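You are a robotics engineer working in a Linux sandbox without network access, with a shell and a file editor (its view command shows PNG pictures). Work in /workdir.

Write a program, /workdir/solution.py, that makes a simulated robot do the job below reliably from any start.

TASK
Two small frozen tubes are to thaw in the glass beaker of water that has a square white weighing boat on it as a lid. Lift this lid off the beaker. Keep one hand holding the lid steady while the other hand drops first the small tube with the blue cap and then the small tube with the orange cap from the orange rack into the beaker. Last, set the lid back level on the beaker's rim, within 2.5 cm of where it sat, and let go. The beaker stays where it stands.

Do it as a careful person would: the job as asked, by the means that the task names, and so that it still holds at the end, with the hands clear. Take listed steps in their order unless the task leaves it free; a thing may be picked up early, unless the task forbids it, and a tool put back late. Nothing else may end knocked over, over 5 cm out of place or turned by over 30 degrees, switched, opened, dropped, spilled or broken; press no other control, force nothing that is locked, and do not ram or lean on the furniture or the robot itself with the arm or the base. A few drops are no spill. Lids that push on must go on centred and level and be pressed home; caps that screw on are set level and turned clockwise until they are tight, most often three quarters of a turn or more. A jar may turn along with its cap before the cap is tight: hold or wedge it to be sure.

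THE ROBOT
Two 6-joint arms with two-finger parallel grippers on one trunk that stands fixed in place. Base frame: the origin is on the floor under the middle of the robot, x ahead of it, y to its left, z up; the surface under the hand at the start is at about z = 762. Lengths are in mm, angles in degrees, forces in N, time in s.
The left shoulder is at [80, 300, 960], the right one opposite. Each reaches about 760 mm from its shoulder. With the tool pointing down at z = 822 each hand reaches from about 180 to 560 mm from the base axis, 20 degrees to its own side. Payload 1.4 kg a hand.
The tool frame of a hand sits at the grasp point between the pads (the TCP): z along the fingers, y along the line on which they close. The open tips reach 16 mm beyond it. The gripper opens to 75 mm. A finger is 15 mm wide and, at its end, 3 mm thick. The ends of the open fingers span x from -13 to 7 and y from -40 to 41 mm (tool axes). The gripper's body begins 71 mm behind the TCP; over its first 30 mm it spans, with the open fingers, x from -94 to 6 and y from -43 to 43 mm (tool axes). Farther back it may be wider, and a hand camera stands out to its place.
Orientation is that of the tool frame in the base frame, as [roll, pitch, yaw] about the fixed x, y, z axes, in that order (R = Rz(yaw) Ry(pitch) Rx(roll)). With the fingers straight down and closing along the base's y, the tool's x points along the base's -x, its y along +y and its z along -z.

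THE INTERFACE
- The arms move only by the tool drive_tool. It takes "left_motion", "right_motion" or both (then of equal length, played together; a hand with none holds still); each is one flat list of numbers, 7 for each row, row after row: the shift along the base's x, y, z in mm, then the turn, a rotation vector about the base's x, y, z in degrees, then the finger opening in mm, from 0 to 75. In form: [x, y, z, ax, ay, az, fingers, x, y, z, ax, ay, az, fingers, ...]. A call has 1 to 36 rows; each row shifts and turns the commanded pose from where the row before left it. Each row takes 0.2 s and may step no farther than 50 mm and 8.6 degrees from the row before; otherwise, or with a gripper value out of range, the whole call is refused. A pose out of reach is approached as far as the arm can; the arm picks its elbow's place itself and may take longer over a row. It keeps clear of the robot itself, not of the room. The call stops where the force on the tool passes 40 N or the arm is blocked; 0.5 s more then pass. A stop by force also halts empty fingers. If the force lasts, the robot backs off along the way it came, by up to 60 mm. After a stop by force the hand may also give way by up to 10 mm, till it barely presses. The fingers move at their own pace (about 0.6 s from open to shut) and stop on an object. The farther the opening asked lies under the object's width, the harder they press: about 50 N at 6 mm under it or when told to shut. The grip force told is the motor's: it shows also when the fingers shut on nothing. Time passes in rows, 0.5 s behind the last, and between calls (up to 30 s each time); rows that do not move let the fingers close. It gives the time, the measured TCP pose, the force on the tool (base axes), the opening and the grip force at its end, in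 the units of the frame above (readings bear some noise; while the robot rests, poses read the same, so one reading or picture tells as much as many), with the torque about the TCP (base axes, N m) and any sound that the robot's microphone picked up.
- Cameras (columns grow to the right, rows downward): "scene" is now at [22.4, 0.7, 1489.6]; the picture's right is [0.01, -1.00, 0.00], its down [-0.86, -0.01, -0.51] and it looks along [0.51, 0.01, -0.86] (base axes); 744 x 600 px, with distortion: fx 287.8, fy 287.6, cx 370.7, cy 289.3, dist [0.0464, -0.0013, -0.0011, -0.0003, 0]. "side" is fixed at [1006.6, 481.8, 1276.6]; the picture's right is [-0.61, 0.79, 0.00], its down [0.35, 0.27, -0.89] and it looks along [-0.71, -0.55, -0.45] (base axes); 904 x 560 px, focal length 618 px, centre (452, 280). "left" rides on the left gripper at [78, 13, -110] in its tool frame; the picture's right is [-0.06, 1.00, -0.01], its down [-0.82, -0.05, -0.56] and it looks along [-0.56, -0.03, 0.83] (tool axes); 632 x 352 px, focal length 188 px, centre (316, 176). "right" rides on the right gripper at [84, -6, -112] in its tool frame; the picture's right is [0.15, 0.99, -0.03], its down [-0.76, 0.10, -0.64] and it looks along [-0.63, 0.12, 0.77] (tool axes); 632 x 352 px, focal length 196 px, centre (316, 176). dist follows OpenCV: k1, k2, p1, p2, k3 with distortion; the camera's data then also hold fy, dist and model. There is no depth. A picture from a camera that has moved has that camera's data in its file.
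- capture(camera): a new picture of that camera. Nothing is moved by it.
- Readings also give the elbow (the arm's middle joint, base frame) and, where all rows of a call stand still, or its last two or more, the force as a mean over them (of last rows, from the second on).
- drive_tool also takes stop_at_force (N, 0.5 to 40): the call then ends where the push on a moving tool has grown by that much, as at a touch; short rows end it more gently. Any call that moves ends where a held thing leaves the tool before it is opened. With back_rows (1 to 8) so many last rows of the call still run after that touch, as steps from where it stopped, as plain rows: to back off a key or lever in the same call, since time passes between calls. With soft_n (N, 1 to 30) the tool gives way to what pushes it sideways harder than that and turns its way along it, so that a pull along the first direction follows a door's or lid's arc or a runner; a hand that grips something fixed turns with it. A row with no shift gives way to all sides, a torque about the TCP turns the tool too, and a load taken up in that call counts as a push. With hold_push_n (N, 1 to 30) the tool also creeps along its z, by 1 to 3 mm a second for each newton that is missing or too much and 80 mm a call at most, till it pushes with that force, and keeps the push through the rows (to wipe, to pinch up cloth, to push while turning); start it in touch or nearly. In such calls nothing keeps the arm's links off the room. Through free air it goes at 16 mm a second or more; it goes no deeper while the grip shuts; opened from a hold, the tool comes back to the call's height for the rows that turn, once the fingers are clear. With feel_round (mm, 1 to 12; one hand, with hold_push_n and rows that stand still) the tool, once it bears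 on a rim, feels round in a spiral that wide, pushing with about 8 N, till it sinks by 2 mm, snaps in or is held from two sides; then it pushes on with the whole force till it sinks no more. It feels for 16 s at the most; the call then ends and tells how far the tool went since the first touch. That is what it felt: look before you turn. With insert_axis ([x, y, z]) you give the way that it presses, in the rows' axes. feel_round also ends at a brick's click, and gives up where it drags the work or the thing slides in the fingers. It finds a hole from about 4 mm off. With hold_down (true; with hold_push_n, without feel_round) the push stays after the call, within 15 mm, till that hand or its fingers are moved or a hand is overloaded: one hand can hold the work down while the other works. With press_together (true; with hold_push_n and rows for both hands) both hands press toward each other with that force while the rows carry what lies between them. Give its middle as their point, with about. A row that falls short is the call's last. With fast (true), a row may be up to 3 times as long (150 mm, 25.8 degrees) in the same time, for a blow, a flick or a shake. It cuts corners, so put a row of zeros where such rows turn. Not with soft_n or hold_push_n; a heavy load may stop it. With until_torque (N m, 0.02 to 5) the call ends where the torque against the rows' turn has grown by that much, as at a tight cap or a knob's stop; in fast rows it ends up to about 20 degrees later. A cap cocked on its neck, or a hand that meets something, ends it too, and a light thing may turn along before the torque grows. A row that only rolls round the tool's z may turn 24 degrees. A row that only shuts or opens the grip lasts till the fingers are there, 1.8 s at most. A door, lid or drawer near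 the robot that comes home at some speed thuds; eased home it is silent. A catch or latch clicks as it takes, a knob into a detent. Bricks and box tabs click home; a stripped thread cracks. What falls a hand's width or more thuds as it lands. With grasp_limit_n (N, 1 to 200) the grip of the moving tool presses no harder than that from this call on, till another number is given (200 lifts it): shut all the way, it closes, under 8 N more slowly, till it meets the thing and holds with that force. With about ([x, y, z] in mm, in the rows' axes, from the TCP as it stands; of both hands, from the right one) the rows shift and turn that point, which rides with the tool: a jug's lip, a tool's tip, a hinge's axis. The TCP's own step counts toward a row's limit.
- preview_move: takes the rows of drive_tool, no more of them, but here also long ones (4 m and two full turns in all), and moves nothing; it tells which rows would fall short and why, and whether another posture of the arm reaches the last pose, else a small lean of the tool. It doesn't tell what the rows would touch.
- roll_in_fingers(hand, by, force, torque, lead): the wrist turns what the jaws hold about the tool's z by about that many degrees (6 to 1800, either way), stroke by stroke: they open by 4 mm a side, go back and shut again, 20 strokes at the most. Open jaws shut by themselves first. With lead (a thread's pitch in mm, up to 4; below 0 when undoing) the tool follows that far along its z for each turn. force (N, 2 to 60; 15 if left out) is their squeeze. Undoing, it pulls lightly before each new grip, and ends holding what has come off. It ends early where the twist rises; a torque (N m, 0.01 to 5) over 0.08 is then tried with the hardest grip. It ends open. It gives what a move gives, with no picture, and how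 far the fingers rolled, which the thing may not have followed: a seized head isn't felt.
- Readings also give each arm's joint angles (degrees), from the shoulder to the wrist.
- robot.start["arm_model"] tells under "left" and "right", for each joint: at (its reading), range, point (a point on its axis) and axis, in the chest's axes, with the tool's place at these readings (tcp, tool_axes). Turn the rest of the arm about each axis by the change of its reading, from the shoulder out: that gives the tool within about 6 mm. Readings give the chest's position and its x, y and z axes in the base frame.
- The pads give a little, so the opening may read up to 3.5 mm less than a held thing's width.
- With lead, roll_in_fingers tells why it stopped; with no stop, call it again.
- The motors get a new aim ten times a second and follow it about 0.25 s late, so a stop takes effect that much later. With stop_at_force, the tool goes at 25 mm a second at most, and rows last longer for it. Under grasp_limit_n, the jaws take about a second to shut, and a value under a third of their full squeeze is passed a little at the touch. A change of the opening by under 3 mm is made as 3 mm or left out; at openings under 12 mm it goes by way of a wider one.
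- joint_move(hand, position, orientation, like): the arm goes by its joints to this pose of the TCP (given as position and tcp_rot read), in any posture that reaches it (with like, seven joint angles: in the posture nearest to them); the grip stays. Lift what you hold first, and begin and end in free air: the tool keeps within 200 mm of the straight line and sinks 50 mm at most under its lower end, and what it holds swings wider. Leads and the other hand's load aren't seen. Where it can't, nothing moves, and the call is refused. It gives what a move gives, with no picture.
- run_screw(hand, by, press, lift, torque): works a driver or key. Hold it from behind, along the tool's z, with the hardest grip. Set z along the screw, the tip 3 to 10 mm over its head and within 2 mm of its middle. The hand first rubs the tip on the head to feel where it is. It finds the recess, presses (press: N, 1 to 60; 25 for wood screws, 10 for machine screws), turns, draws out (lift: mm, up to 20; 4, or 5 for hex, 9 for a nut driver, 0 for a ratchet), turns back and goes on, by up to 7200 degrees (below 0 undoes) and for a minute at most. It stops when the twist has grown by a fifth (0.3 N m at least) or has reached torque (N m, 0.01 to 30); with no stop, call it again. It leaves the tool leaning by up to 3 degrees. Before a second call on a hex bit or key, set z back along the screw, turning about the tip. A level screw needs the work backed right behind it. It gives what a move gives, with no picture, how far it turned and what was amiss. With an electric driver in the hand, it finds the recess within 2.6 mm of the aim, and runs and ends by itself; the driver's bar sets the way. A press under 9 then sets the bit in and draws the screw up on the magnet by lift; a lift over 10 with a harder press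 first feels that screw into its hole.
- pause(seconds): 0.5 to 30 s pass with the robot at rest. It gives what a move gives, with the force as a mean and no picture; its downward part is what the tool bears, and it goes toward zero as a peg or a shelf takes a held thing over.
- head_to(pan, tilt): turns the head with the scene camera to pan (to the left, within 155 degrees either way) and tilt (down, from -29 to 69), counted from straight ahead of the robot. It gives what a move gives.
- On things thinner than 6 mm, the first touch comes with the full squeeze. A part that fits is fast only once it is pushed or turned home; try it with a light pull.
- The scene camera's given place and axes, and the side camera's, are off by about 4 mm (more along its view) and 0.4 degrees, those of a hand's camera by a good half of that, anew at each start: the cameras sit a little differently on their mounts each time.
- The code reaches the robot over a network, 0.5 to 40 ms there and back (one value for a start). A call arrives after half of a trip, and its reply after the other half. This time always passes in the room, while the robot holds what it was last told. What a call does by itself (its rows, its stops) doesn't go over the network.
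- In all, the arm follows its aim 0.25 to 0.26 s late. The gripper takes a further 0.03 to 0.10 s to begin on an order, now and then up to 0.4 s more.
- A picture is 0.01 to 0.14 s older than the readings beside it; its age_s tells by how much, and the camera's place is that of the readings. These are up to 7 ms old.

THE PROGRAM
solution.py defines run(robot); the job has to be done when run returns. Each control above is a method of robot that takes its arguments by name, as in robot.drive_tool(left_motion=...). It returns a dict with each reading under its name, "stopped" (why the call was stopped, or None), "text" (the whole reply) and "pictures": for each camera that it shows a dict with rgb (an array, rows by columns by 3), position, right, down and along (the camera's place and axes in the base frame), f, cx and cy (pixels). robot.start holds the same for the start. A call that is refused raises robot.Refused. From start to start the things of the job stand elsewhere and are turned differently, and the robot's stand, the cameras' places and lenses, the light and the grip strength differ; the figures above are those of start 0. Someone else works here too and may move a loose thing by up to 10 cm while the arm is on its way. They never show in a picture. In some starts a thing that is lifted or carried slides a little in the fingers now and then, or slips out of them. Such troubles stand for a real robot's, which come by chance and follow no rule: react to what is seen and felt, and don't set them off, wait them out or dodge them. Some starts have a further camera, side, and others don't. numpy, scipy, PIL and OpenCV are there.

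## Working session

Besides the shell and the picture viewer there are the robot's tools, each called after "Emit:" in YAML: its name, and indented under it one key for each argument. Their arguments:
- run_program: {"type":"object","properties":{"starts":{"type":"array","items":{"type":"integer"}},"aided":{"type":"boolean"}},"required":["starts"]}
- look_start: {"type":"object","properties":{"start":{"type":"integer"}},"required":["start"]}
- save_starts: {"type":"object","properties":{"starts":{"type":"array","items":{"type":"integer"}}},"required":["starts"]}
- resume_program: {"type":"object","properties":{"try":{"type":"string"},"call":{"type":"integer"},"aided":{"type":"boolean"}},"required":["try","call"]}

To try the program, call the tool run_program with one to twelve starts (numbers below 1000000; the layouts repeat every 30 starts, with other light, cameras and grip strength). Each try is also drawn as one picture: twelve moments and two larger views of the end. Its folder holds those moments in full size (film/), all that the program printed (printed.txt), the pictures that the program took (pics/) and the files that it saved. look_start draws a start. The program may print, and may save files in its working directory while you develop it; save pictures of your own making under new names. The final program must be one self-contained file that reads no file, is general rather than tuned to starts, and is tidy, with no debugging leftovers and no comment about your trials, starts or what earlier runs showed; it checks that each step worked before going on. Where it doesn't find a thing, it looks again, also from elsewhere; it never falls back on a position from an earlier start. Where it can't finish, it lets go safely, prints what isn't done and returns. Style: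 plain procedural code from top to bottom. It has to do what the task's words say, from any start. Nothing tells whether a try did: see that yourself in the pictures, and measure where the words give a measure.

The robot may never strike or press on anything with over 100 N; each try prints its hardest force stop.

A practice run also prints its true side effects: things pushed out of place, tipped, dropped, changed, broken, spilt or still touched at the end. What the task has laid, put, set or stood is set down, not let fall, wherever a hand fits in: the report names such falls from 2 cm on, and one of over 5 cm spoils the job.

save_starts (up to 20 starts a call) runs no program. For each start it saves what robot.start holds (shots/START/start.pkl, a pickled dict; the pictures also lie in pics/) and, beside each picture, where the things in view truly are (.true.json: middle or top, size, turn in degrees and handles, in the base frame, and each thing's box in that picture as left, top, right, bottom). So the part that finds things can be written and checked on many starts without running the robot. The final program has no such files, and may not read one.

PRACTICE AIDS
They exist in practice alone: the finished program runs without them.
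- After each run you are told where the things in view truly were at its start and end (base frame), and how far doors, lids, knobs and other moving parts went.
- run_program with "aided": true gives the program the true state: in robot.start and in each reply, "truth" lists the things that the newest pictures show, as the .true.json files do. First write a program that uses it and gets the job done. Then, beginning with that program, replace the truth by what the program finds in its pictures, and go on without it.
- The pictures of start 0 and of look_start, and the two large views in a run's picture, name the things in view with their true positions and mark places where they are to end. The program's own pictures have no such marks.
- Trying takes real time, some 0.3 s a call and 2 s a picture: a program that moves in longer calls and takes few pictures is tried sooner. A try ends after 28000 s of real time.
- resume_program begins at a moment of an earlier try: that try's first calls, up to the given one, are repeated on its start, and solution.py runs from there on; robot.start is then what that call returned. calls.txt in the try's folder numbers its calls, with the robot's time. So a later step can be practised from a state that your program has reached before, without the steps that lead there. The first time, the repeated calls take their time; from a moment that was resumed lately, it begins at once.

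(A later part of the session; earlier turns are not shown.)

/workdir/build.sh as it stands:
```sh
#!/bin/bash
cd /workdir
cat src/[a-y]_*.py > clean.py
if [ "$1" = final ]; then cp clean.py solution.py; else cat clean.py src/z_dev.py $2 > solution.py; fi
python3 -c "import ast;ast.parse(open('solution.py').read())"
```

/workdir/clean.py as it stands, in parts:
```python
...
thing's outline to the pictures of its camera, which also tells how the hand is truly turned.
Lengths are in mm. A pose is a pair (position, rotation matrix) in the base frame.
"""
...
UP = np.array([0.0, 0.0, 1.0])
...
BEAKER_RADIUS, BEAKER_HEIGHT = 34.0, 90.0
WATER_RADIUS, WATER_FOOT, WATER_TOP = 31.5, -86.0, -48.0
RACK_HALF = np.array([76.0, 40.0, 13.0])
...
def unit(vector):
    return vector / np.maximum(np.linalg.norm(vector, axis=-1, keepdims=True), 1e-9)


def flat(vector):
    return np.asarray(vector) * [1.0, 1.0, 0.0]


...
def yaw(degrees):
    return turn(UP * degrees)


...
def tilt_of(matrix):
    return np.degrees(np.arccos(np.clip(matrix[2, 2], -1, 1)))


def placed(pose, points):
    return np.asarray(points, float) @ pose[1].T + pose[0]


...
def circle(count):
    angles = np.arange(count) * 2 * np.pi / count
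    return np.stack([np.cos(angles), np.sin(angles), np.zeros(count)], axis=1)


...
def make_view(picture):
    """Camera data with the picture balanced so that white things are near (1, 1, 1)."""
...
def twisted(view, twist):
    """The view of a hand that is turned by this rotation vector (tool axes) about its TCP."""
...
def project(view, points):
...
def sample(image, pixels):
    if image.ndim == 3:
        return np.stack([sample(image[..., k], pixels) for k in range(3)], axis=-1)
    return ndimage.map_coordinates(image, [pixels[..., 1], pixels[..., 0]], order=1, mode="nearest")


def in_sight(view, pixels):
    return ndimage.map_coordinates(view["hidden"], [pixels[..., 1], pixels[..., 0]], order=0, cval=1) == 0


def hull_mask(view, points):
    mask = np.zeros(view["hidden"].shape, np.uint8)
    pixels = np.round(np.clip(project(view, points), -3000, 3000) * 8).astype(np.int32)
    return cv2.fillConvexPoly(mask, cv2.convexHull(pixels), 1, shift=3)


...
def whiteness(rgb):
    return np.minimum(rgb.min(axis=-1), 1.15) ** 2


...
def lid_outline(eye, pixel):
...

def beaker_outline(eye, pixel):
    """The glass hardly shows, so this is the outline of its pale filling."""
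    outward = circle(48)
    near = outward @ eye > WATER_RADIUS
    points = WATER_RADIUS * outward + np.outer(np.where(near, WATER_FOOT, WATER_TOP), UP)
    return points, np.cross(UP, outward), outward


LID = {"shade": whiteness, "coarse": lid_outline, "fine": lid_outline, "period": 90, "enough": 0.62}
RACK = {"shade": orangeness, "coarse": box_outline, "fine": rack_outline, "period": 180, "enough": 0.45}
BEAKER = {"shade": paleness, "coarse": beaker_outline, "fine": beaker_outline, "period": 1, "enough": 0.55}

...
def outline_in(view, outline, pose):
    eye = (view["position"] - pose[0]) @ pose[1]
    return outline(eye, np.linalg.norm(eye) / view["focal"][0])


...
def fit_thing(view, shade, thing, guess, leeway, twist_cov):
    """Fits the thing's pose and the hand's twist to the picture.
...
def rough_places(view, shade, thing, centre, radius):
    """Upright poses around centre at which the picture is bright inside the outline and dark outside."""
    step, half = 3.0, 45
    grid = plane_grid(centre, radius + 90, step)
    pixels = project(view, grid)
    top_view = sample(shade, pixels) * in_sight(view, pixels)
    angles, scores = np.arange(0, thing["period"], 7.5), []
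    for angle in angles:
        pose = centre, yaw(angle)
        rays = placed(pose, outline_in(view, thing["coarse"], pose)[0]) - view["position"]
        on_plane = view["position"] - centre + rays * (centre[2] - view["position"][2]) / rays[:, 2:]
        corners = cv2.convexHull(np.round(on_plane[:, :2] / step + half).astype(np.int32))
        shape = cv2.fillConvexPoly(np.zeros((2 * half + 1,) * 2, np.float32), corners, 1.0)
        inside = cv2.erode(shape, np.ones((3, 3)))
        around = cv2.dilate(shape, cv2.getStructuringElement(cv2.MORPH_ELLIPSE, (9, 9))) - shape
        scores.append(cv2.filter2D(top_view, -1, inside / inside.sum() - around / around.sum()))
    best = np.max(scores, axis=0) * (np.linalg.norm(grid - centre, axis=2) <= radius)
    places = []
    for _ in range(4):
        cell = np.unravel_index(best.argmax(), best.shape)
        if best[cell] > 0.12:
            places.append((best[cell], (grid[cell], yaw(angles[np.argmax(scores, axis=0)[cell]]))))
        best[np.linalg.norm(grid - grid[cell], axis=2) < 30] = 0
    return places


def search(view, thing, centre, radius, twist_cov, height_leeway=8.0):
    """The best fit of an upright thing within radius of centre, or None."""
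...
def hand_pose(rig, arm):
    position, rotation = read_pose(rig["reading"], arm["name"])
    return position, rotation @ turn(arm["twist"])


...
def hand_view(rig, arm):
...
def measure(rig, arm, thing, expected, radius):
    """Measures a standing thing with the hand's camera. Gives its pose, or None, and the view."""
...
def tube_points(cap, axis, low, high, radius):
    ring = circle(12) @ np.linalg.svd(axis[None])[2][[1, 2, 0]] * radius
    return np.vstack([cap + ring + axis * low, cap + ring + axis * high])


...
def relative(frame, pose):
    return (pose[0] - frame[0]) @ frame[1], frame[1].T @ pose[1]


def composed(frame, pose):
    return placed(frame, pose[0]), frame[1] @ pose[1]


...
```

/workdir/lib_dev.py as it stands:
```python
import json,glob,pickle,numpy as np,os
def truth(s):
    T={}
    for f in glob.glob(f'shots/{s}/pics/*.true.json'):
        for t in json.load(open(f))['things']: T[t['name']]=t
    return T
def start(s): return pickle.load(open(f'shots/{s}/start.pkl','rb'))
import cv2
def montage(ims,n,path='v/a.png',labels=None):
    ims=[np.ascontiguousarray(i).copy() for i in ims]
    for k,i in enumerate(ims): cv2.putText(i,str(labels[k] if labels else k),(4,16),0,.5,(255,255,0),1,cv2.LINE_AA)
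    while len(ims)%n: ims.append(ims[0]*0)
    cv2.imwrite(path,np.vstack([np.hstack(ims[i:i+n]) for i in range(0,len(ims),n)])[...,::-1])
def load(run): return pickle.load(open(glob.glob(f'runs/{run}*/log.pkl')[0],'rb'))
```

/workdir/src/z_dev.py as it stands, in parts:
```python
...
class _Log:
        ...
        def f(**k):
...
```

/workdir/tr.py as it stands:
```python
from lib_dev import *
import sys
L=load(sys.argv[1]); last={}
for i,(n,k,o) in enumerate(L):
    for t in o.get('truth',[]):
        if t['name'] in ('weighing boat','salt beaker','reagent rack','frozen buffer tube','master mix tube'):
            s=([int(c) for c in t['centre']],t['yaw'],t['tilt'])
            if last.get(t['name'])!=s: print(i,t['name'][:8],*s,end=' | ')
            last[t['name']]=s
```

```bash
cd /workdir && for r in 005_start16 005_start8 006_start13 005_start5; do python3 tr.py $r | tr '|' '\n' | grep -v weighing | tr '\n' '|' | sed 's/frozen b/B/g; s/master m/O/g; s/\.0//g'; echo; echo; done; sed -E 's/ +/ /g; s/ q \[[^]]*\]//' runs/005_start8/dev.txt | grep -v 'measure\|caps' | cut -c1-130 | awk -F'[][]' '$2>=28 && $2<=38 || $2>=52 && $2<=62'
```

```text
 0 B [637, 53, 783] -166 0 | 0 salt bea [475, -22, 804] 61 0 | 0 O [593, 34, 783] -73 0 | 6 reagent  [636, 26, 772] -156 0 | 31 B [638, 55, 783] -170 0 | 31 reagent  [636, 27, 772] -157 0 | 33 B [622, 62, 851] -170 0 | 33 O [594, 35, 783] -73 0 | 33 reagent  [637, 27, 772] -157 0 | 35 B [417, 17, 894] 178 22 | 37 B [466, -22, 895] 176 2 | 38 B [466, -22, 822] 176 2 | 41 B [462, -18, 783] 178 23 | 55 O [594, 35, 783] -73 2 | 57 O [581, 42, 856] -73 2 | 59 O [420, 17, 894] -86 21 | 61 O [467, -21, 895] -84 3 | 62 O [467, -21, 824] -84 3 | 65 O [481, -20, 769] 26 89 | |

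 0 B [561, 302, 777] -134 0 | 0 salt bea [674, -3, 798] 74 0 | 0 O [591, 264, 777] 171 0 | 29 reagent  [587, 307, 766] -51 0 | 37 B [560, 298, 777] -136 1 | 37 reagent  [587, 306, 766] -51 0 | 39 B [546, 298, 850] -136 1 | 39 O [589, 263, 777] 171 0 | 39 reagent  [585, 305, 766] -51 0 | 41 B [599, 27, 888] -162 1 | 43 B [667, -12, 894] -161 19 | 44 B [668, -12, 841] -161 20 | 45 B [668, -12, 837] -161 19 | 48 B [683, 3, 763] -115 89 | 49 B [683, 3, 763] -119 89 | 60 O [589, 259, 777] 176 1 | 60 reagent  [586, 303, 766] -50 0 | 62 O [576, 260, 848] 176 1 | 62 reagent  [585, 302, 766] -51 0 | 64 O [596, 26, 888] 154 3 | 66 O [670, -12, 877] 154 17 | 67 O [669, -6, 876] 155 17 | 68 O [671, -6, 885] 155 17 | 69 O [669, -9, 836] 154 18 | 70 O [668, -8, 832] 154 18 | 73 B [685, 5, 763] 50 89 | 73 O [681, -8, 768] 147 73 | |

 0 B [542, 130, 791] 149 0 | 0 salt bea [489, -134, 812] -83 0 | 0 O [550, 83, 791] -116 0 | 23 reagent  [567, 122, 780] -80 0 | 31 B [541, 128, 791] 149 1 | 33 B [526, 134, 862] 149 1 | 35 B [437, -92, 908] 123 5 | 37 B [484, -141, 907] 123 7 | 38 B [484, -140, 843] 123 7 | 41 B [491, -136, 777] -151 89 | 53 O [548, 80, 792] -116 1 | 55 O [536, 86, 868] -116 0 | 55 reagent  [566, 121, 780] -80 0 | 56 O [535, 86, 867] -116 0 | 57 O [435, -91, 909] -138 6 | 59 O [485, -144, 905] -138 7 | 60 O [484, -141, 849] -138 7 | 61 O [485, -142, 845] -138 7 | 64 B [486, -139, 777] 34 89 | 64 O [476, -138, 784] -172 67 | |

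 0 B [456, 242, 776] -91 0 | 0 salt bea [516, 78, 798] -123 0 | 0 O [479, 200, 776] 1 0 | 8 reagent  [483, 243, 766] -61 0 | 33 B [457, 245, 777] -90 0 | 35 B [444, 246, 853] -90 0 | 35 O [478, 201, 776] 1 0 | 35 reagent  [482, 244, 766] -61 0 | 37 B [471, 105, 890] -108 20 | 39 B [514, 83, 883] -108 3 | 40 B [515, 83, 816] -108 3 | 43 B [506, 81, 776] -106 32 | 55 O [479, 204, 777] -1 1 | 55 reagent  [483, 248, 766] -61 0 | 57 O [464, 208, 852] -1 1 | 57 reagent  [482, 248, 766] -61 0 | 59 O [472, 107, 888] -13 21 | 61 O [513, 86, 883] -14 3 | 62 O [513, 87, 816] -14 3 | 65 B [509, 78, 775] -109 43 | 65 O [526, 76, 762] -28 89 | |

[29] move left 43.9 to [543.8 304.7 888. ] err [-0.5 2. 3.4] w 74.9 F [-5.7, 0.2, -1.1] 
[30] fit ['RACK'] 0.89 [586.3 302.3 779. ] d [11.5 0.2 -9. ] rot [ 0. 0. -1.1] tw [ 0.5 -2.4 -0.2]
[30] fit ['RACK'] 0.63 [600.6 282.6 778.4] d [ 7.8 4.5 -9.6] rot [-0. 0. -1.2] tw [ 0.5 -2.3 -0.1]
[30] fit ['RACK'] 0.62 [570.8 324.4 779.9] d [14. -1.7 -8.1] rot [-0. 0.1 -1.5] tw [-0.8 -2.1 0.1]
[30] fit ['RACK'] 0.09 [547.4 285. 788.8] d [-3.5 0.9 0.8] rot [0. 0. 5.3] tw [ 0.4 -0.5 0.1]
[31] move left 46.4 to [539.5 297.8 846.3] err [-1.5 0.3 -2.3] w 35.8 F [-0.8, 0.2, -0.1] 
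[32] fit ['RACK'] 0.84 [587.8 302.9 775.8] d [ 1.5 0.6 -3.2] rot [0.1 0. 0. ] tw [ 0.3 -0.2 -0.3]
[33] move left 48.6 to [549.5 298.3 821.8] err [-0.1 -0.7 -0.6] w 35.8 F [-3.1, -0.1, -0.6] 
[34] fit ['RACK'] 0.83 [587.8 303.3 775.7] d [ 0.1 0.4 -0.2] rot [ 0. -0. -0.] tw [ 0.1 0.1 -0. ]
[35] move left 50.8 to [557.7 298.7 801.2] err [ 0.4 -0.7 0.8] w 35.8 F [-0.3, 0.3, -0.2] 
[36] fit ['RACK'] 0.78 [587.6 303.7 775.4] d [-0.2 0.4 -0.3] rot [ 0. -0. 0.] tw [ 0.1 0. -0. ]
[37] fingers left (0.0, 15.0) 11.5 14.5
[52] move left 78.3 to [546.3 302.2 879. ] err [ 0.9 -2.1 0.8] w 74.9 F [-4.8, 0.1, -0.2] 
[53] fit ['RACK'] 0.84 [584.9 301.9 778.5] d [ 1.6 -0.5 -0.5] rot [-0.1 -0. -0.1] tw [-0.2 0. 0. ]
[53] fit ['RACK'] 0.65 [599.7 282.6 778.3] d [-1.6 4.3 -0.7] rot [-0.1 -0. -0.1] tw [-0.1 0. 0. ]
[53] fit ['RACK'] 0.62 [569.9 321.1 779. ] d [ 4.6 -5.3 0.1] rot [-0.1 -0. -0.1] tw [-0.2 0. 0. ]
[53] fit ['RACK'] 0.19 [568.7 276.4 780.6] d [0.4 1.1 1.6] rot [-0. -0.1 -2.5] tw [-0. 0.1 -0. ]
[54] move left 81.1 to [567.4 260.3 845.8] err [ 0.6 -1. -3.7] w 35.8 F [1.8, -0.1, -0.3] 
[55] fit ['RACK'] 0.85 [586.8 303.5 776. ] d [ 1.9 1.6 -2.5] rot [ 0. 0.1 -0.1] tw [-0. -0.1 -0.2]
[56] move left 83.3 to [577.7 261.2 821.9] err [ 0.2 -0.3 1. ] w 35.8 F [-1.0, 0.0, 0.6] 
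[57] fit ['RACK'] 0.81 [586.8 303.9 775.6] d [ 0. 0.4 -0.4] rot [ 0. -0. -0.] tw [ 0. -0. -0.]
[58] move left 85.5 to [585.9 261. 801.1] err [ 0.3 -0.6 1.3] w 35.8 F [-2.7, 0.2, -0.4] 
[59] fit ['RACK'] 0.79 [587. 304.1 775.4] d [ 0.2 0.2 -0.2] rot [ 0.1 -0. 0. ] tw [ 0.1 0. -0. ]
[60] fingers left (0.0, 15.0) 11.5 13.6
[62] move left 91.6 to [571.3 261.8 877.3] err [ 0.7 -0.1 -3.3] w 11.5 F [-0.1, -0.3, -0.7] 
```

```bash
cd /workdir && cat > an6.py <<'E'
from lib_dev import *
from clean import *
ims=[];lab=[]
for r in ['005_start0','005_start1/','005_start8','006_start3','006_start7','006_start15','006_start19','005_start5']:
    d=glob.glob(f'runs/{r}'.rstrip('/'))[0]
    L=pickle.load(open(d+'/log.pkl','rb')); F=pickle.load(open(d+'/fits.pkl','rb'))
    b=[t for t in L[0][2]['truth'] if t['name']=='salt beaker'][0]['centre']
    calls=sorted(set(f[0] for f in F if f[1]==['BEAKER']))
    lefts=[i for i,(n,k,o) in enumerate(L) if n=='capture' and k['camera']=='left']
    for i in (calls[0],lefts[-1]):
        p=L[i][2]['pictures']['left']; v=make_view(p); m=project(v,np.array(b)+[0,0,15]); K=-2.2; W=H=280
        im=cv2.warpAffine(p['rgb'],np.array([[K,0,W/2-K*m[0]],[0,K,H/2-K*m[1]]]),(W,H),flags=cv2.INTER_CUBIC)
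        ims.append(im); lab.append(f'{r} {i}')
montage(ims,4,labels=lab)
E
python3 an6.py
```

```text
(no output)
```

View /workdir/v/a.png

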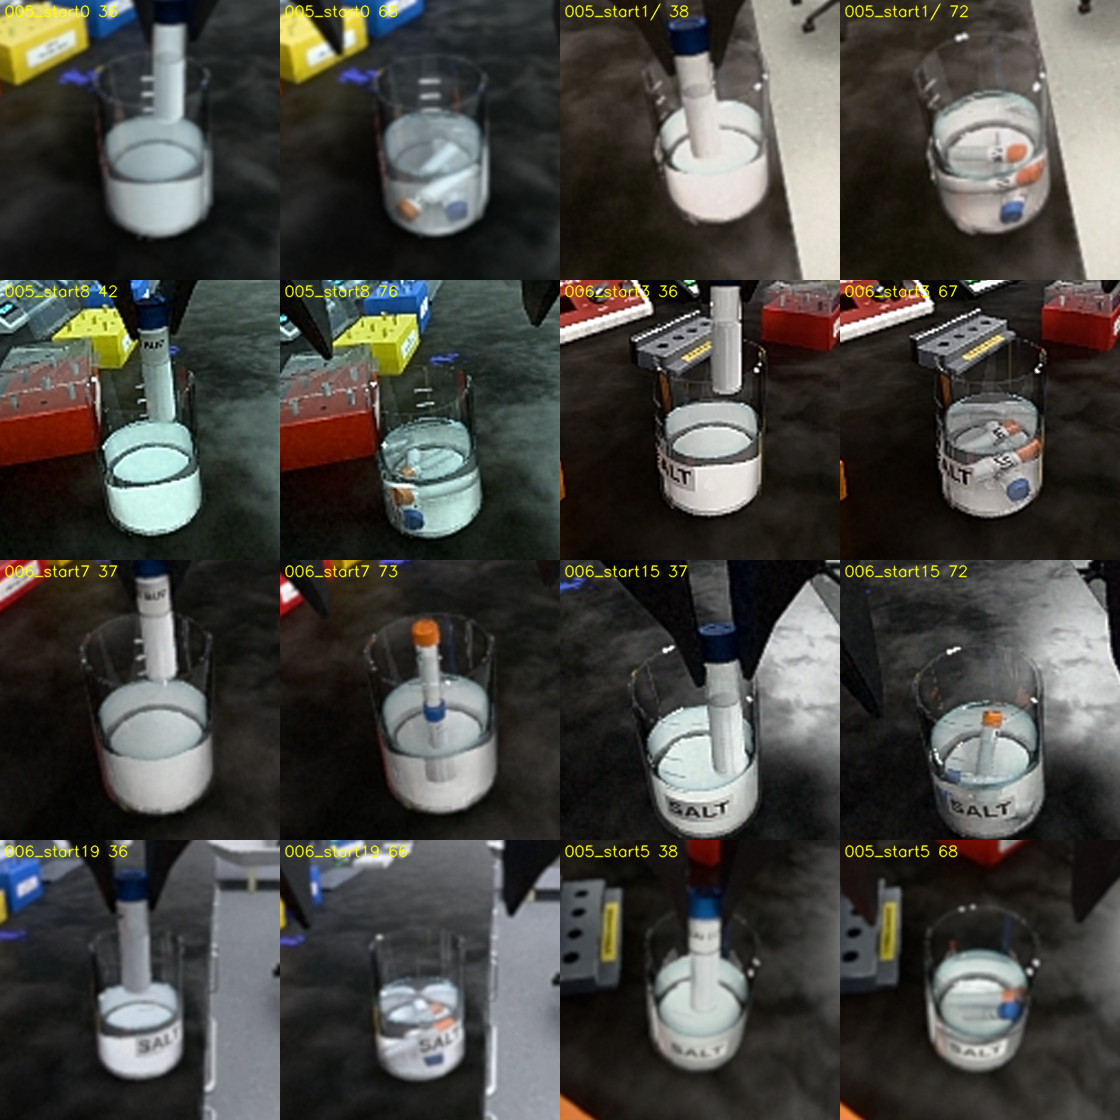

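```bash
cd /workdir && cat > an7.py <<'E'
from lib_dev import *
import clean,re
from clean import *
np.set_printoptions(precision=1,suppress=True,linewidth=220)
D=[]
for d in sorted(glob.glob('runs/00[456]_*')):
    if d.endswith('005_start3'): continue
    L=pickle.load(open(d+'/log.pkl','rb')); F=pickle.load(open(d+'/fits.pkl','rb'))
    txt=open(d+'/dev.txt').read()
    T=lambda i,n:next((np.array(t['centre']) for t in L[i][2]['truth'] if t['name']==n),None)
    b=T(0,'salt beaker')+[0,0,45]
    calls=sorted(set(f[0] for f in F if f[1]==['BEAKER']))
    for i,name in zip(calls,('frozen buffer tube','master mix tube')):
        tw=np.array(re.search(rf"\[{i}\] measure.*twist \[(.*)\]",txt).group(1).split(),float)
        rack=max([f for f in F if f[1]==['RACK'] and f[0]<i],key=lambda f:(f[0],f[2]))[4]
        rig={'reading':L[i-1][2],'robot':type('R',(),{'capture':lambda s,camera,o=L[i][2]:o})()}
        arm={'name':'left','twist':tw}
        v=hand_view(rig,arm)
        g=max(j for j in range(i) if L[j][0]=='drive_tool' and L[j][2]['left_width']>20 and 'left_motion' in L[j][1])
        Rg=hand_pose({'reading':L[g][2]},arm)[1]; axis=Rg.T@UP; capt=np.array([-1,0,5.])
        v['hidden']|=cv2.dilate(hull_mask(v,placed(v['tool'],tube_points(capt,axis,-48,6,10))),np.ones((3,3)))
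        j=next(j for j in range(i+1,len(L)) if L[j][0]=='capture')-1
        tt=T(j,name)
        if tt is None: continue
        e=tt-placed(hand_pose({'reading':L[j][2]},arm),capt-24*axis)
        D.append((d[5:],i,v,b-e,rack[0][2]-26+90))
pickle.dump(D,open('v/beaker.pkl','wb')); print(len(D))
print(np.array([x[4]-x[3][2] for x in D]))
E
python3 an7.py; cat > an8.py <<'E'
from lib_dev import *
from clean import *
import sys
np.set_printoptions(precision=1,suppress=True,linewidth=220)
D=pickle.load(open('v/beaker.pkl','rb'))
def mk(R,foot,top):
    def outline(eye,pixel):
        outward = circle(40)
        near = outward @ eye > R
        points = R * outward + np.outer(np.where(near, foot, top), UP)
        edges=[(p,np.cross(UP,o),o) for p,o in zip(points,outward)]
        for side in (-1,1):
            o=yaw(side*np.degrees(np.arccos(min(R/np.linalg.norm(flat(eye)),1))))@unit(flat(eye))
            edges+=[(R*o+z*UP,UP,o) for z in np.linspace(foot+4,top-4,7)]
        return np.swapaxes(edges,0,1)
    return dict(BEAKER,coarse=outline,fine=outline,enough=0.2)
if __name__=='__main__':
  for R,foot,top in eval(sys.argv[1]):
    th=mk(R,foot,top); E=[];ims=[]
    for n,i,v,b,z in D:
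        f=search(v,th,np.r_[b[:2]+[7,-5],z],40,0.2*np.eye(3),1.0)
        o=unit(flat(b-v['position'])); e=f['pose'][0]-b
        E.append((e@o,e@np.cross(UP,o),f['score']*100))
        m=project(v,b-40*UP); K=-2.2; W=H=200
        im=cv2.warpAffine(np.clip(v['rgb']*230,0,255).astype(np.uint8),np.array([[K,0,W/2-K*m[0]],[0,K,H/2-K*m[1]]]),(W,H),flags=cv2.INTER_CUBIC)
        w=twisted(v,f['twist'])
        for u in (project(w,placed(f['pose'],outline_in(w,th['fine'],f['pose'])[0]))-m)*K+[W/2,H/2]: cv2.circle(im,(int(u[0]*8),int(u[1]*8)),6,(255,0,0),-1,cv2.LINE_AA,3)
        ims.append(im)
    E=np.array(E); print(R,foot,top,'mean',E.mean(0),'sd',E.std(0),'min',E.min(0),'max',E.max(0))
  montage(ims[::3],7)
E
python3 an8.py "[(31.5,-86,-48),(31.5,-88,-48),(31.5,-88,-44),(33,-88,-48),(30,-88,-48),(31.5,-88,-52),(32,-90,-48)]"
```

```text
40
[ -7.9  -5.8  -6.5  -2.7  -2.4  -2.8  -0.2  -0.9 -10.7 -10.8  -4.3  -5.   -2.   -1.1  -0.5  -1.6  -8.8  -8.8  -0.5   0.3  -3.7  -1.8   1.1  -0.7  -3.2  -0.8  -5.   -3.3  -3.8  -1.2  -0.8  -2.6  -2.   -3.1   3.7   2.8
  -7.3  -7.8  -5.1   0. ]
31.5 -86 -48 mean [ 3.  -1.9 67.4] sd [ 2.6  4.  10.3] min [-3.1 -8.4 48.3] max [ 8.2  7.1 86.6]
31.5 -88 -48 mean [ 4.6 -1.8 68.6] sd [ 2.8  4.  13.3] min [-2.9 -8.3 35.9] max [10.   6.6 86.9]
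31.5 -88 -44 mean [ 4.3 -1.7 71.9] sd [ 2.7  3.9 12.7] min [-2.3 -8.3 38.3] max [ 9.4  7.2 94.1]
33 -88 -48 mean [ 4.9 -1.8 74.9] sd [ 5.  4. 11.] min [-21.2  -8.2  39.9] max [11.1  7.1 99.9]
30 -88 -48 mean [ 2.9 -1.8 61.8] sd [2.7 3.9 9.9] min [-3.  -8.2 42.2] max [ 8.7  7.6 89.3]
31.5 -88 -52 mean [ 4.7 -1.8 65.6] sd [ 2.7  4.  10.1] min [-1.9 -8.2 47.8] max [10.3  8.1 85.4]Traceback (most recent call last):
  File "/workdir/an8.py", line 22, in <module>
    o=unit(flat(b-v['position'])); e=f['pose'][0]-b
                                     ~^^^^^^^^
TypeError: 'NoneType' object is not subscriptable
```

```bash
cd /workdir && python3 an8.py "[(32.5,-86,-42),(33.5,-86,-45),(32.5,-84,-45),(32.5,-86,-45)]"
```

```text
32.5 -86 -42 mean [ 2.6 -1.8 65.6] sd [ 4.7  4.2 17.3] min [-22.1  -8.5  21.6] max [ 8.6  7.6 90.2]Traceback (most recent call last):
  File "/workdir/an8.py", line 22, in <module>
    o=unit(flat(b-v['position'])); e=f['pose'][0]-b
                                     ~^^^^^^^^
TypeError: 'NoneType' object is not subscriptable
```

View /workdir/v/a.png

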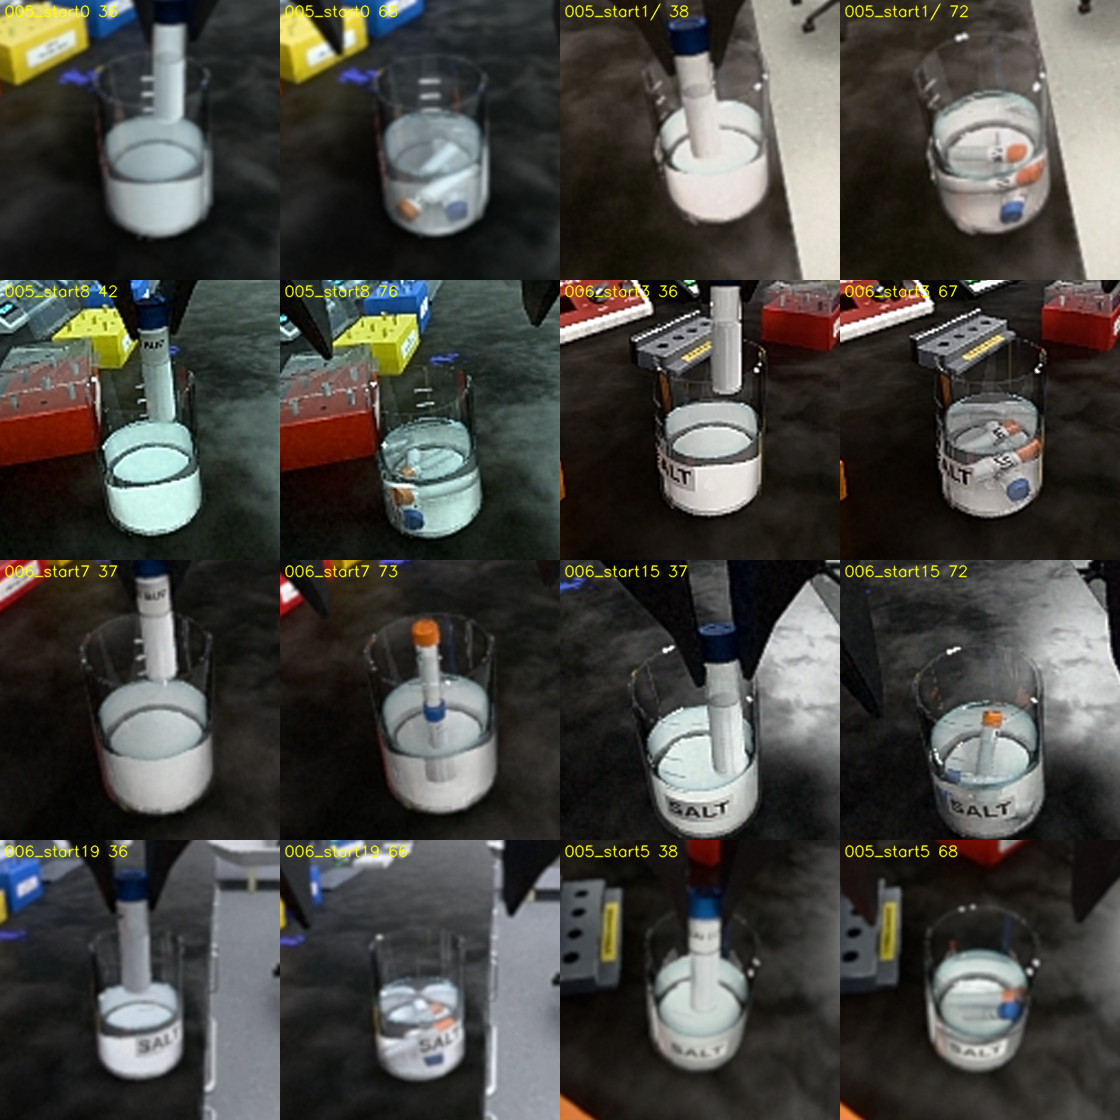

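```bash
cd /workdir && python3 - <<'E'
s=open('an8.py').read()
s=s.replace("        o=unit(flat(b-v","        f=f or {'pose':(b,np.eye(3)),'score':0,'twist':np.zeros(3)}\n        o=unit(flat(b-v")
s=s.replace("montage(ims[::3],7)","k=np.argsort(E[:,2]); k=list(k[:8])+list(k[-4:]); montage([ims[j] for j in k],6,labels=[f'{D[j][0][4:]} {E[j,2]:.0f}' for j in k])")
open('an8.py','w').write(s)
E
python3 an8.py "[(33.5,-86,-45),(32.5,-84,-45),(32.5,-86,-47),(32.5,-87,-47),(32.5,-86,-45)]"
```

```text
33.5 -86 -45 mean [ 3.  -1.7 66.7] sd [ 5.2  4.  21.7] min [-24.8  -8.4   0. ] max [ 9.4  7.3 88.7]
32.5 -84 -45 mean [ 1.4 -1.7 71.8] sd [ 3.4  3.9 16.4] min [-12.5  -8.1   0. ] max [ 7.   7.2 96.8]
32.5 -86 -47 mean [ 4.4 -2.3 72.7] sd [ 4.8  5.9 11.2] min [ -2.8 -30.1  33.3] max [24.5  7.  94.1]
32.5 -87 -47 mean [ 4.4 -1.7 73.5] sd [ 2.5  3.9 11.3] min [-2.2 -7.9 33.8] max [ 9.6  7.1 96.9]
32.5 -86 -45 mean [ 3.5 -1.7 72.3] sd [ 2.7  4.  16.2] min [-3.2 -8.1  0. ] max [ 8.6  7.2 96.9]
```

View /workdir/v/a.png

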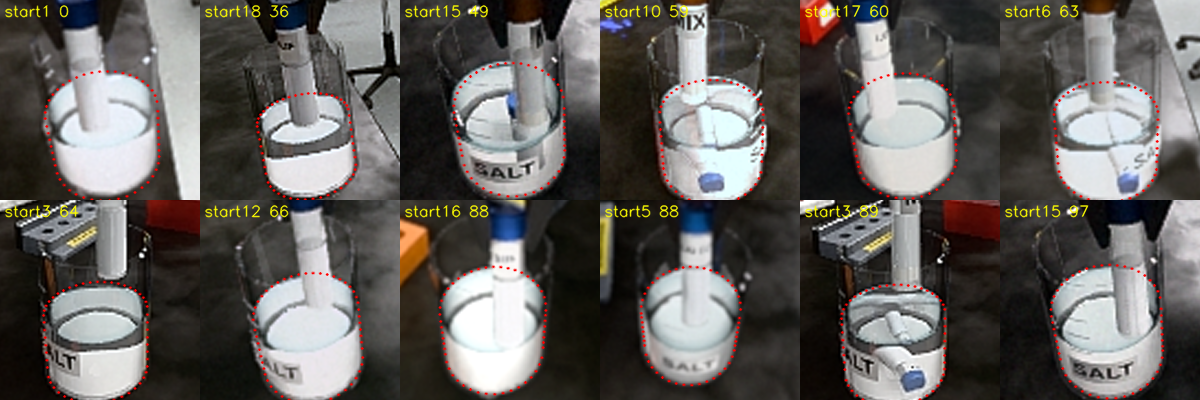

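```bash
cd /workdir && python3 - <<'E'
p='src/b_vision.py'; s=open(p).read()
a=s.index('def beaker_outline'); b=s.index('LID = {')
s=s[:a]+'''def beaker_outline(eye, pixel):
    """The glass hardly shows, so this is the outline of its pale filling."""
    edges = [(WATER_RADIUS * out + (WATER_FOOT if out @ eye > WATER_RADIUS else WATER_TOP) * UP, np.cross(UP, out), out)
             for out in circle(40)]
    grazing = np.degrees(np.arccos(min(WATER_RADIUS / np.linalg.norm(flat(eye)), 1)))
    for out in (yaw(grazing) @ unit(flat(eye)), yaw(-grazing) @ unit(flat(eye))):
        edges += [(WATER_RADIUS * out + z * UP, UP, out) for z in np.linspace(WATER_FOOT + 4, WATER_TOP - 4, 7)]
    return np.swapaxes(edges, 0, 1)


'''+s[b:]
s=s.replace('''    top_view = sample(shade, pixels) * in_sight(view, pixels)
''','''    visible = in_sight(view, pixels).astype(np.float32)
    top_view = sample(shade, pixels) * visible
''')
s=s.replace('''        scores.append(cv2.filter2D(top_view, -1, inside / inside.sum() - around / around.sum()))
''','''        within, without = (cv2.filter2D(top_view, -1, area) / np.maximum(cv2.filter2D(visible, -1, area), area.sum() / 2)
                           for area in (inside, around))
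        scores.append(within - without)
''')
open(p,'w').write(s)
p='src/a_geometry.py'; s=open(p).read()
s=s.replace("31.5, -86.0, -48.0","32.0, -85.0, -46.0"); open(p,'w').write(s)
E
./build.sh; sed -i 's/0.2\*np.eye(3),1.0)/0.2*np.eye(3),float(sys.argv[2]))/' an8.py; for h in 1 3; do python3 an8.py "[(32,-85,-46)]" $h; done
cat > an9.py <<'E'
from lib_dev import *
import re
from clean import *
np.set_printoptions(precision=1,suppress=True,linewidth=220)
BEAKER['enough']=0.1
ims=[];lab=[]
def lid_points(): 
    p=lid_outline(UP*1000,1)[0]; return np.vstack([p*1.06,p*0.8-22*UP])
for d in sorted(glob.glob('runs/00[456]_*')):
    if d.endswith('005_start3'): continue
    L=pickle.load(open(d+'/log.pkl','rb')); txt=open(d+'/dev.txt').read()
    T=lambda i,n:next((np.array(t['centre']) for j in range(i,-1,-1) for t in L[j][2]['truth'] if t['name']==n),None)
    ms=re.findall(r"\[(\d+)\] measure right \['LID'\] \(array\(\[(.*)\]\), np.float64\((.*)\)\) twist \[(.*)\]",txt); m=[x for x in ms if int(x[0])<30][-1]
    seat=(np.array(m[1].split(','),float),yaw(float(m[2]))); arm={'name':'right','twist':np.array(m[3].split(),float)}
    rc=[i for i,(n,k,o) in enumerate(L) if n=='capture' and k['camera']=='right' and i>int(m[0])]
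    rc=[i for i in rc if L[i-1][2].get('right_width',99)<5]
    grip=relative(hand_pose({'reading':L[rc[0]-1][2]},arm),seat); out=[]
    for i in rc[1:3]:
        rig={'reading':L[i-1][2],'robot':type('R',(),{'capture':lambda s,camera,o=L[i][2]:o})()}
        v=hand_view(rig,arm); g=composed(v['tool'],grip)
        f=fit_thing(v,whiteness(v['rgb']),LID,g,(3,3,3,3,3,3),1e-4*np.eye(3))
        true=seat[0]+T(i,'weighing boat')-T(0,'weighing boat')
        uv=[project(v,placed(f['pose'],outline_in(v,lid_outline,f['pose'])[0]))]
        v['hidden']|=hull_mask(v,placed(f['pose'],lid_points()))
        b=search(v,BEAKER,seat[0]-20*UP,40,1e-2*np.eye(3),1.5)
        if b: uv.append(project(v,placed(b['pose'],outline_in(v,beaker_outline,b['pose'])[0])))
        tb=seat[0]-20*UP+T(i,'salt beaker')-T(0,'salt beaker')
        if i==rc[2]: out+=['|',g[0]-true,f['pose'][0]-true,round(tilt_of(f['pose'][1])),round(f['score'],2)]
        out.insert(0,b and f"{(b['pose'][0]-tb)[:2]} {b['score']:.2f}")
    m=project(v,seat[0]-20*UP); K=-1.0; W=H=180
    im=cv2.warpAffine(np.clip(v['rgb']*230,0,255).astype(np.uint8),np.array([[K,0,W/2-K*m[0]],[0,K,H/2-K*m[1]]]),(W,H),flags=cv2.INTER_CUBIC)
    for u in (np.vstack(uv)-m)*K+[W/2,H/2]: cv2.circle(im,(int(u[0]*8),int(u[1]*8)),4,(255,0,0),-1,cv2.LINE_AA,3)
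    ims.append(im); lab.append(d[14:])
    print(d[14:],*out)
montage(ims,7,labels=lab)
E
python3 an9.py | sed -E 's/ +/ /g'
```

```text
32 -85 -46 mean [ 2.5 -1.6 73.8] sd [ 2.6  3.9 10. ] min [-3.7 -8.  46.7] max [ 7.5  7.  90.5]
32 -85 -46 mean [ 2.2 -1.7 74.4] sd [ 2.6  3.9 10.1] min [-4.1 -7.9 43.6] max [ 7.4  7.2 91.1]
9 [1.8 1.6] 0.50 [-0. -0.8] 0.85 | [-0.1 -0.5 -3.1] [-0.2 -1.5 0.3] 6 0.85
0 [-1.4 -1.5] 0.72 [-0.9 -1.7] 0.96 | [-2.2 -2.2 -1.6] [-1.1 -1.3 0.1] 2 1.0
1 [-0.1 -1.2] 0.66 [ 0.1 -0.5] 0.88 | [-0.2 0.1 6.4] [-1.1 -0.2 1.3] 2 0.96
16 [ 1.3 -1.4] 0.76 [ 0.8 -0.3] 0.86 | [ 2.2 1.7 -0.8] [ 1. -0.7 -0.6] 2 0.99
18 [0.3 0.6] 0.66 [ 0.7 -0.3] 0.86 | [-2.7 -1.7 2.1] [-1.8 -1. -0.1] 1 1.0
2 [ 1.3 -1. ] 0.63 [0.6 0.3] 0.82 | [2.3 1.1 0.2] [ 0.3 -1.1 0.4] 2 0.93
5 [-0.1 -0.5] 0.55 [-0.5 0.4] 0.66 | [-0.1 0.4 -0.5] [ 0.4 -0.7 0.3] 1 1.0
8 [8.2 3. ] 0.56 [0.7 1.9] 0.67 | [0.8 3.6 2.4] [1.5 4. 2.6] 1 1.0
10 [ 0.1 -0.3] 0.63 [-0. -0.5] 0.86 | [-2.1 -0.8 5.4] [-1.3 -0.9 1.5] 2 0.99
11 [0.3 1.3] 0.65 [0.3 1. ] 0.84 | [-0.4 -1.5 -0.8] [-0.1 0.4 -0.1] 1 0.97
12 [-0.8 -0.1] 0.74 [-0.4 -0.5] 0.91 | [-0.1 1.1 -0.5] [ 0.2 -0.2 -1. ] 2 0.98
13 [-0.8 -2.4] 0.59 [-1.2 -0.6] 0.78 | [-0.3 0.3 -1.5] [ 0.2 -1.2 -0.3] 1 0.98
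14 [ 0.1 -0.8] 0.63 [-0.3 0.6] 0.63 | [ 0.3 0.3 -1.6] [ 0.1 -0.2 -0.9] 1 0.98
15 [ 0.1 -0.5] 0.66 [ 0.7 -0.8] 0.67 | [ 0.8 0.7 -0.7] [-0.1 0.2 0.1] 1 0.98
17 [-2.3 0.1] 0.55 [-0.6 -1.3] 0.76 | [-1.6 -0.7 -0.8] [-1.2 0.2 0.8] 1 1.0
19 [-1.2 -0.5] 0.63 [ 0. -0.2] 0.73 | [ 0.9 0.8 -0.7] [ 1.3 -0.6 -0.7] 2 0.89
3 [ 0.2 -1.3] 0.49 [-0.7 0.1] 0.81 | [ 0.2 -2.5 -0.3] [ 0.2 -1.1 0.4] 1 0.87
4 [-1.3 0.3] 0.61 [-1.3 1. ] 0.65 | [-0.2 -0.1 -0.3] [-1.7 -0.7 0.6] 2 0.84
6 [-1.2 -0.5] 0.51 [-1.8 -1.1] 0.62 | [-3.2 -0.3 -1.9] [ 0.2 -0.6 0. ] 2 0.95
7 [-0.9 0.7] 0.86 [-0.8 0.1] 0.89 | [0.8 2.6 1.8] [-1.3 1.3 -0. ] 1 0.99
```

View /workdir/v/a.png

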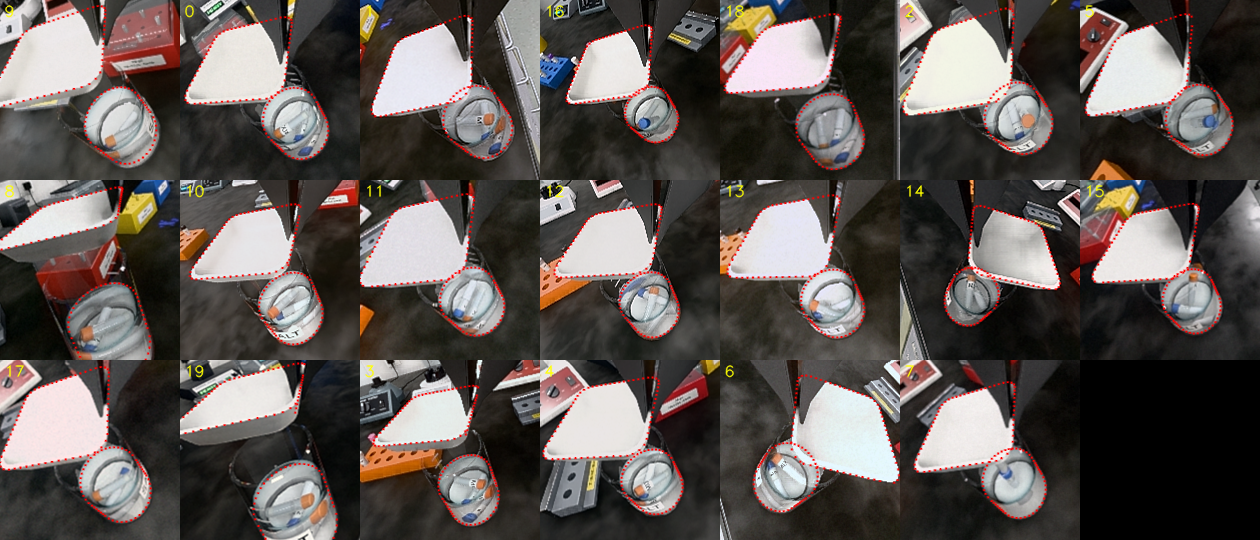

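```bash
cd /workdir
cat > an10.py <<'E'
from lib_dev import *
import re,sys
from clean import *
np.set_printoptions(precision=1,suppress=True,linewidth=220)
def lid_points(): 
    p=lid_outline(UP*1000,1)[0]; return np.vstack([p*1.06,p*0.8-22*UP])
if not os.path.exists('v/b2.pkl'):
  S={'left':[(n,v,np.r_[b[:2],z]) for n,i,v,b,z in pickle.load(open('v/beaker.pkl','rb'))],'right':[],'head':[]}
  for d in sorted(glob.glob('runs/00[456]_*')):
    if d.endswith('005_start3'): continue
    L=pickle.load(open(d+'/log.pkl','rb')); txt=open(d+'/dev.txt').read()
    T=lambda i,n:next((np.array(t['centre']) for j in range(i,-1,-1) for t in L[j][2]['truth'] if t['name']==n),None)
    ms=re.findall(r"\[(\d+)\] measure right \['LID'\] \(array\(\[(.*)\]\), np.float64\((.*)\)\) twist \[(.*)\]",txt); m=[x for x in ms if int(x[0])<30][-1]
    seat=(np.array(m[1].split(','),float),yaw(float(m[2]))); arm={'name':'right','twist':np.array(m[3].split(),float)}
    rc=[i for i,(n,k,o) in enumerate(L) if n=='capture' and k['camera']=='right' and i>int(m[0]) and L[i-1][2].get('right_width',99)<5]
    grip=relative(hand_pose({'reading':L[rc[0]-1][2]},arm),seat)
    for i in rc[1:3]:
        rig={'reading':L[i-1][2],'robot':type('R',(),{'capture':lambda s,camera,o=L[i][2]:o})()}
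        v=hand_view(rig,arm); v['hidden']|=hull_mask(v,placed(composed(v['tool'],grip),lid_points()))
        S['right'].append((d[5:],v,seat[0]-20*UP+T(i,'salt beaker')-T(0,'salt beaker')))
    l0=np.array(re.search(r"survey \['LID'\] \(array\(\[(.*)\]\)",txt).group(1).split(','),float)
    for i,(n,k,o) in enumerate(L):
        if n=='capture' and k['camera']=='scene' and i>15: S['head'].append((d[5:],make_view(o['pictures']['scene']),l0-20*UP))
  pickle.dump(S,open('v/b2.pkl','wb'))
S=pickle.load(open('v/b2.pkl','rb'))
shades={'.8':paleness,'.5':lambda r:np.minimum(r.min(-1),.5)*1.6,'.35':lambda r:np.minimum(r.min(-1),.35)*2.2,'close':lambda r:cv2.morphologyEx(np.minimum(r.min(-1),.55)*1.5,cv2.MORPH_CLOSE,np.ones((3,3)))}
for name,sh in shades.items():
  for k,D in S.items():
    E=[]
    for n,v,b in D:
        f=search(v,dict(BEAKER,shade=sh,enough=.1),b+[7,-5,0],120,0.02*np.eye(3),1.5)
        E.append((np.linalg.norm(flat(f['pose'][0]-b)),f['score']) if f else (999,0))
    E=np.array(E); print(name,k,'err',np.sort(E[:,0])[[20,-5,-4,-3,-2,-1]],'score',np.sort(E[:,1]*100)[[0,1,2,3,20]],[(D[j][0],int(E[j,1]*100)) for j in np.where(E[:,0]>14)[0]])
E
time python3 an10.py
```

```text
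.8 left err [ 5.3  7.7  7.9  8.1  8.8 10.6] score [46.4 55.6 56.7 57.4 75.5] []
.8 right err [1.2 2.1 2.1 2.5 5.6 7.6] score [40.3 53.9 55.5 55.9 68.4] []
.8 head err [1.2 2.4 2.8 2.8 3.2 3.7] score [81.4 82.9 83.3 83.3 88.9] []
.5 left err [ 5.   7.6  7.9  8.3  8.5 10.5] score [46.1 49.9 54.3 54.3 74.6] []
.5 right err [1.4 2.9 2.9 3.  3.5 8.3] score [40.7 41.7 47.6 49.5 67.4] []
.5 head err [1.1 2.2 2.5 2.7 2.9 3.1] score [70.3 72.8 75.7 75.8 88.9] []
.35 left err [ 4.8  7.   7.7  8.1  9.2 82.2] score [26.5 44.2 46.1 47.4 66.3] [('005_start18', 76)]
.35 right err [ 1.6  3.3  3.4  3.7  4.6 11.7] score [33.2 34.1 36.9 44.2 65.9] []
.35 head err [1.3 2.3 2.5 2.6 2.7 2.8] score [58.9 69.8 71.3 72.  82.8] []
close left err [ 5.   8.3  8.4 10.5 69.5 69.7] score [42.6 48.6 48.8 49.8 74.3] [('005_start18', 71), ('005_start18', 75)]
close right err [1.4 2.5 2.8 3.  3.  8. ] score [42.4 42.9 47.2 48.6 65.7] []
close head err [1.1 2.4 2.6 2.7 3.  3.5] score [70.3 75.7 75.9 79.5 90.7] []
real	0m48.926s
user	0m47.318s
sys	0m1.643s
```

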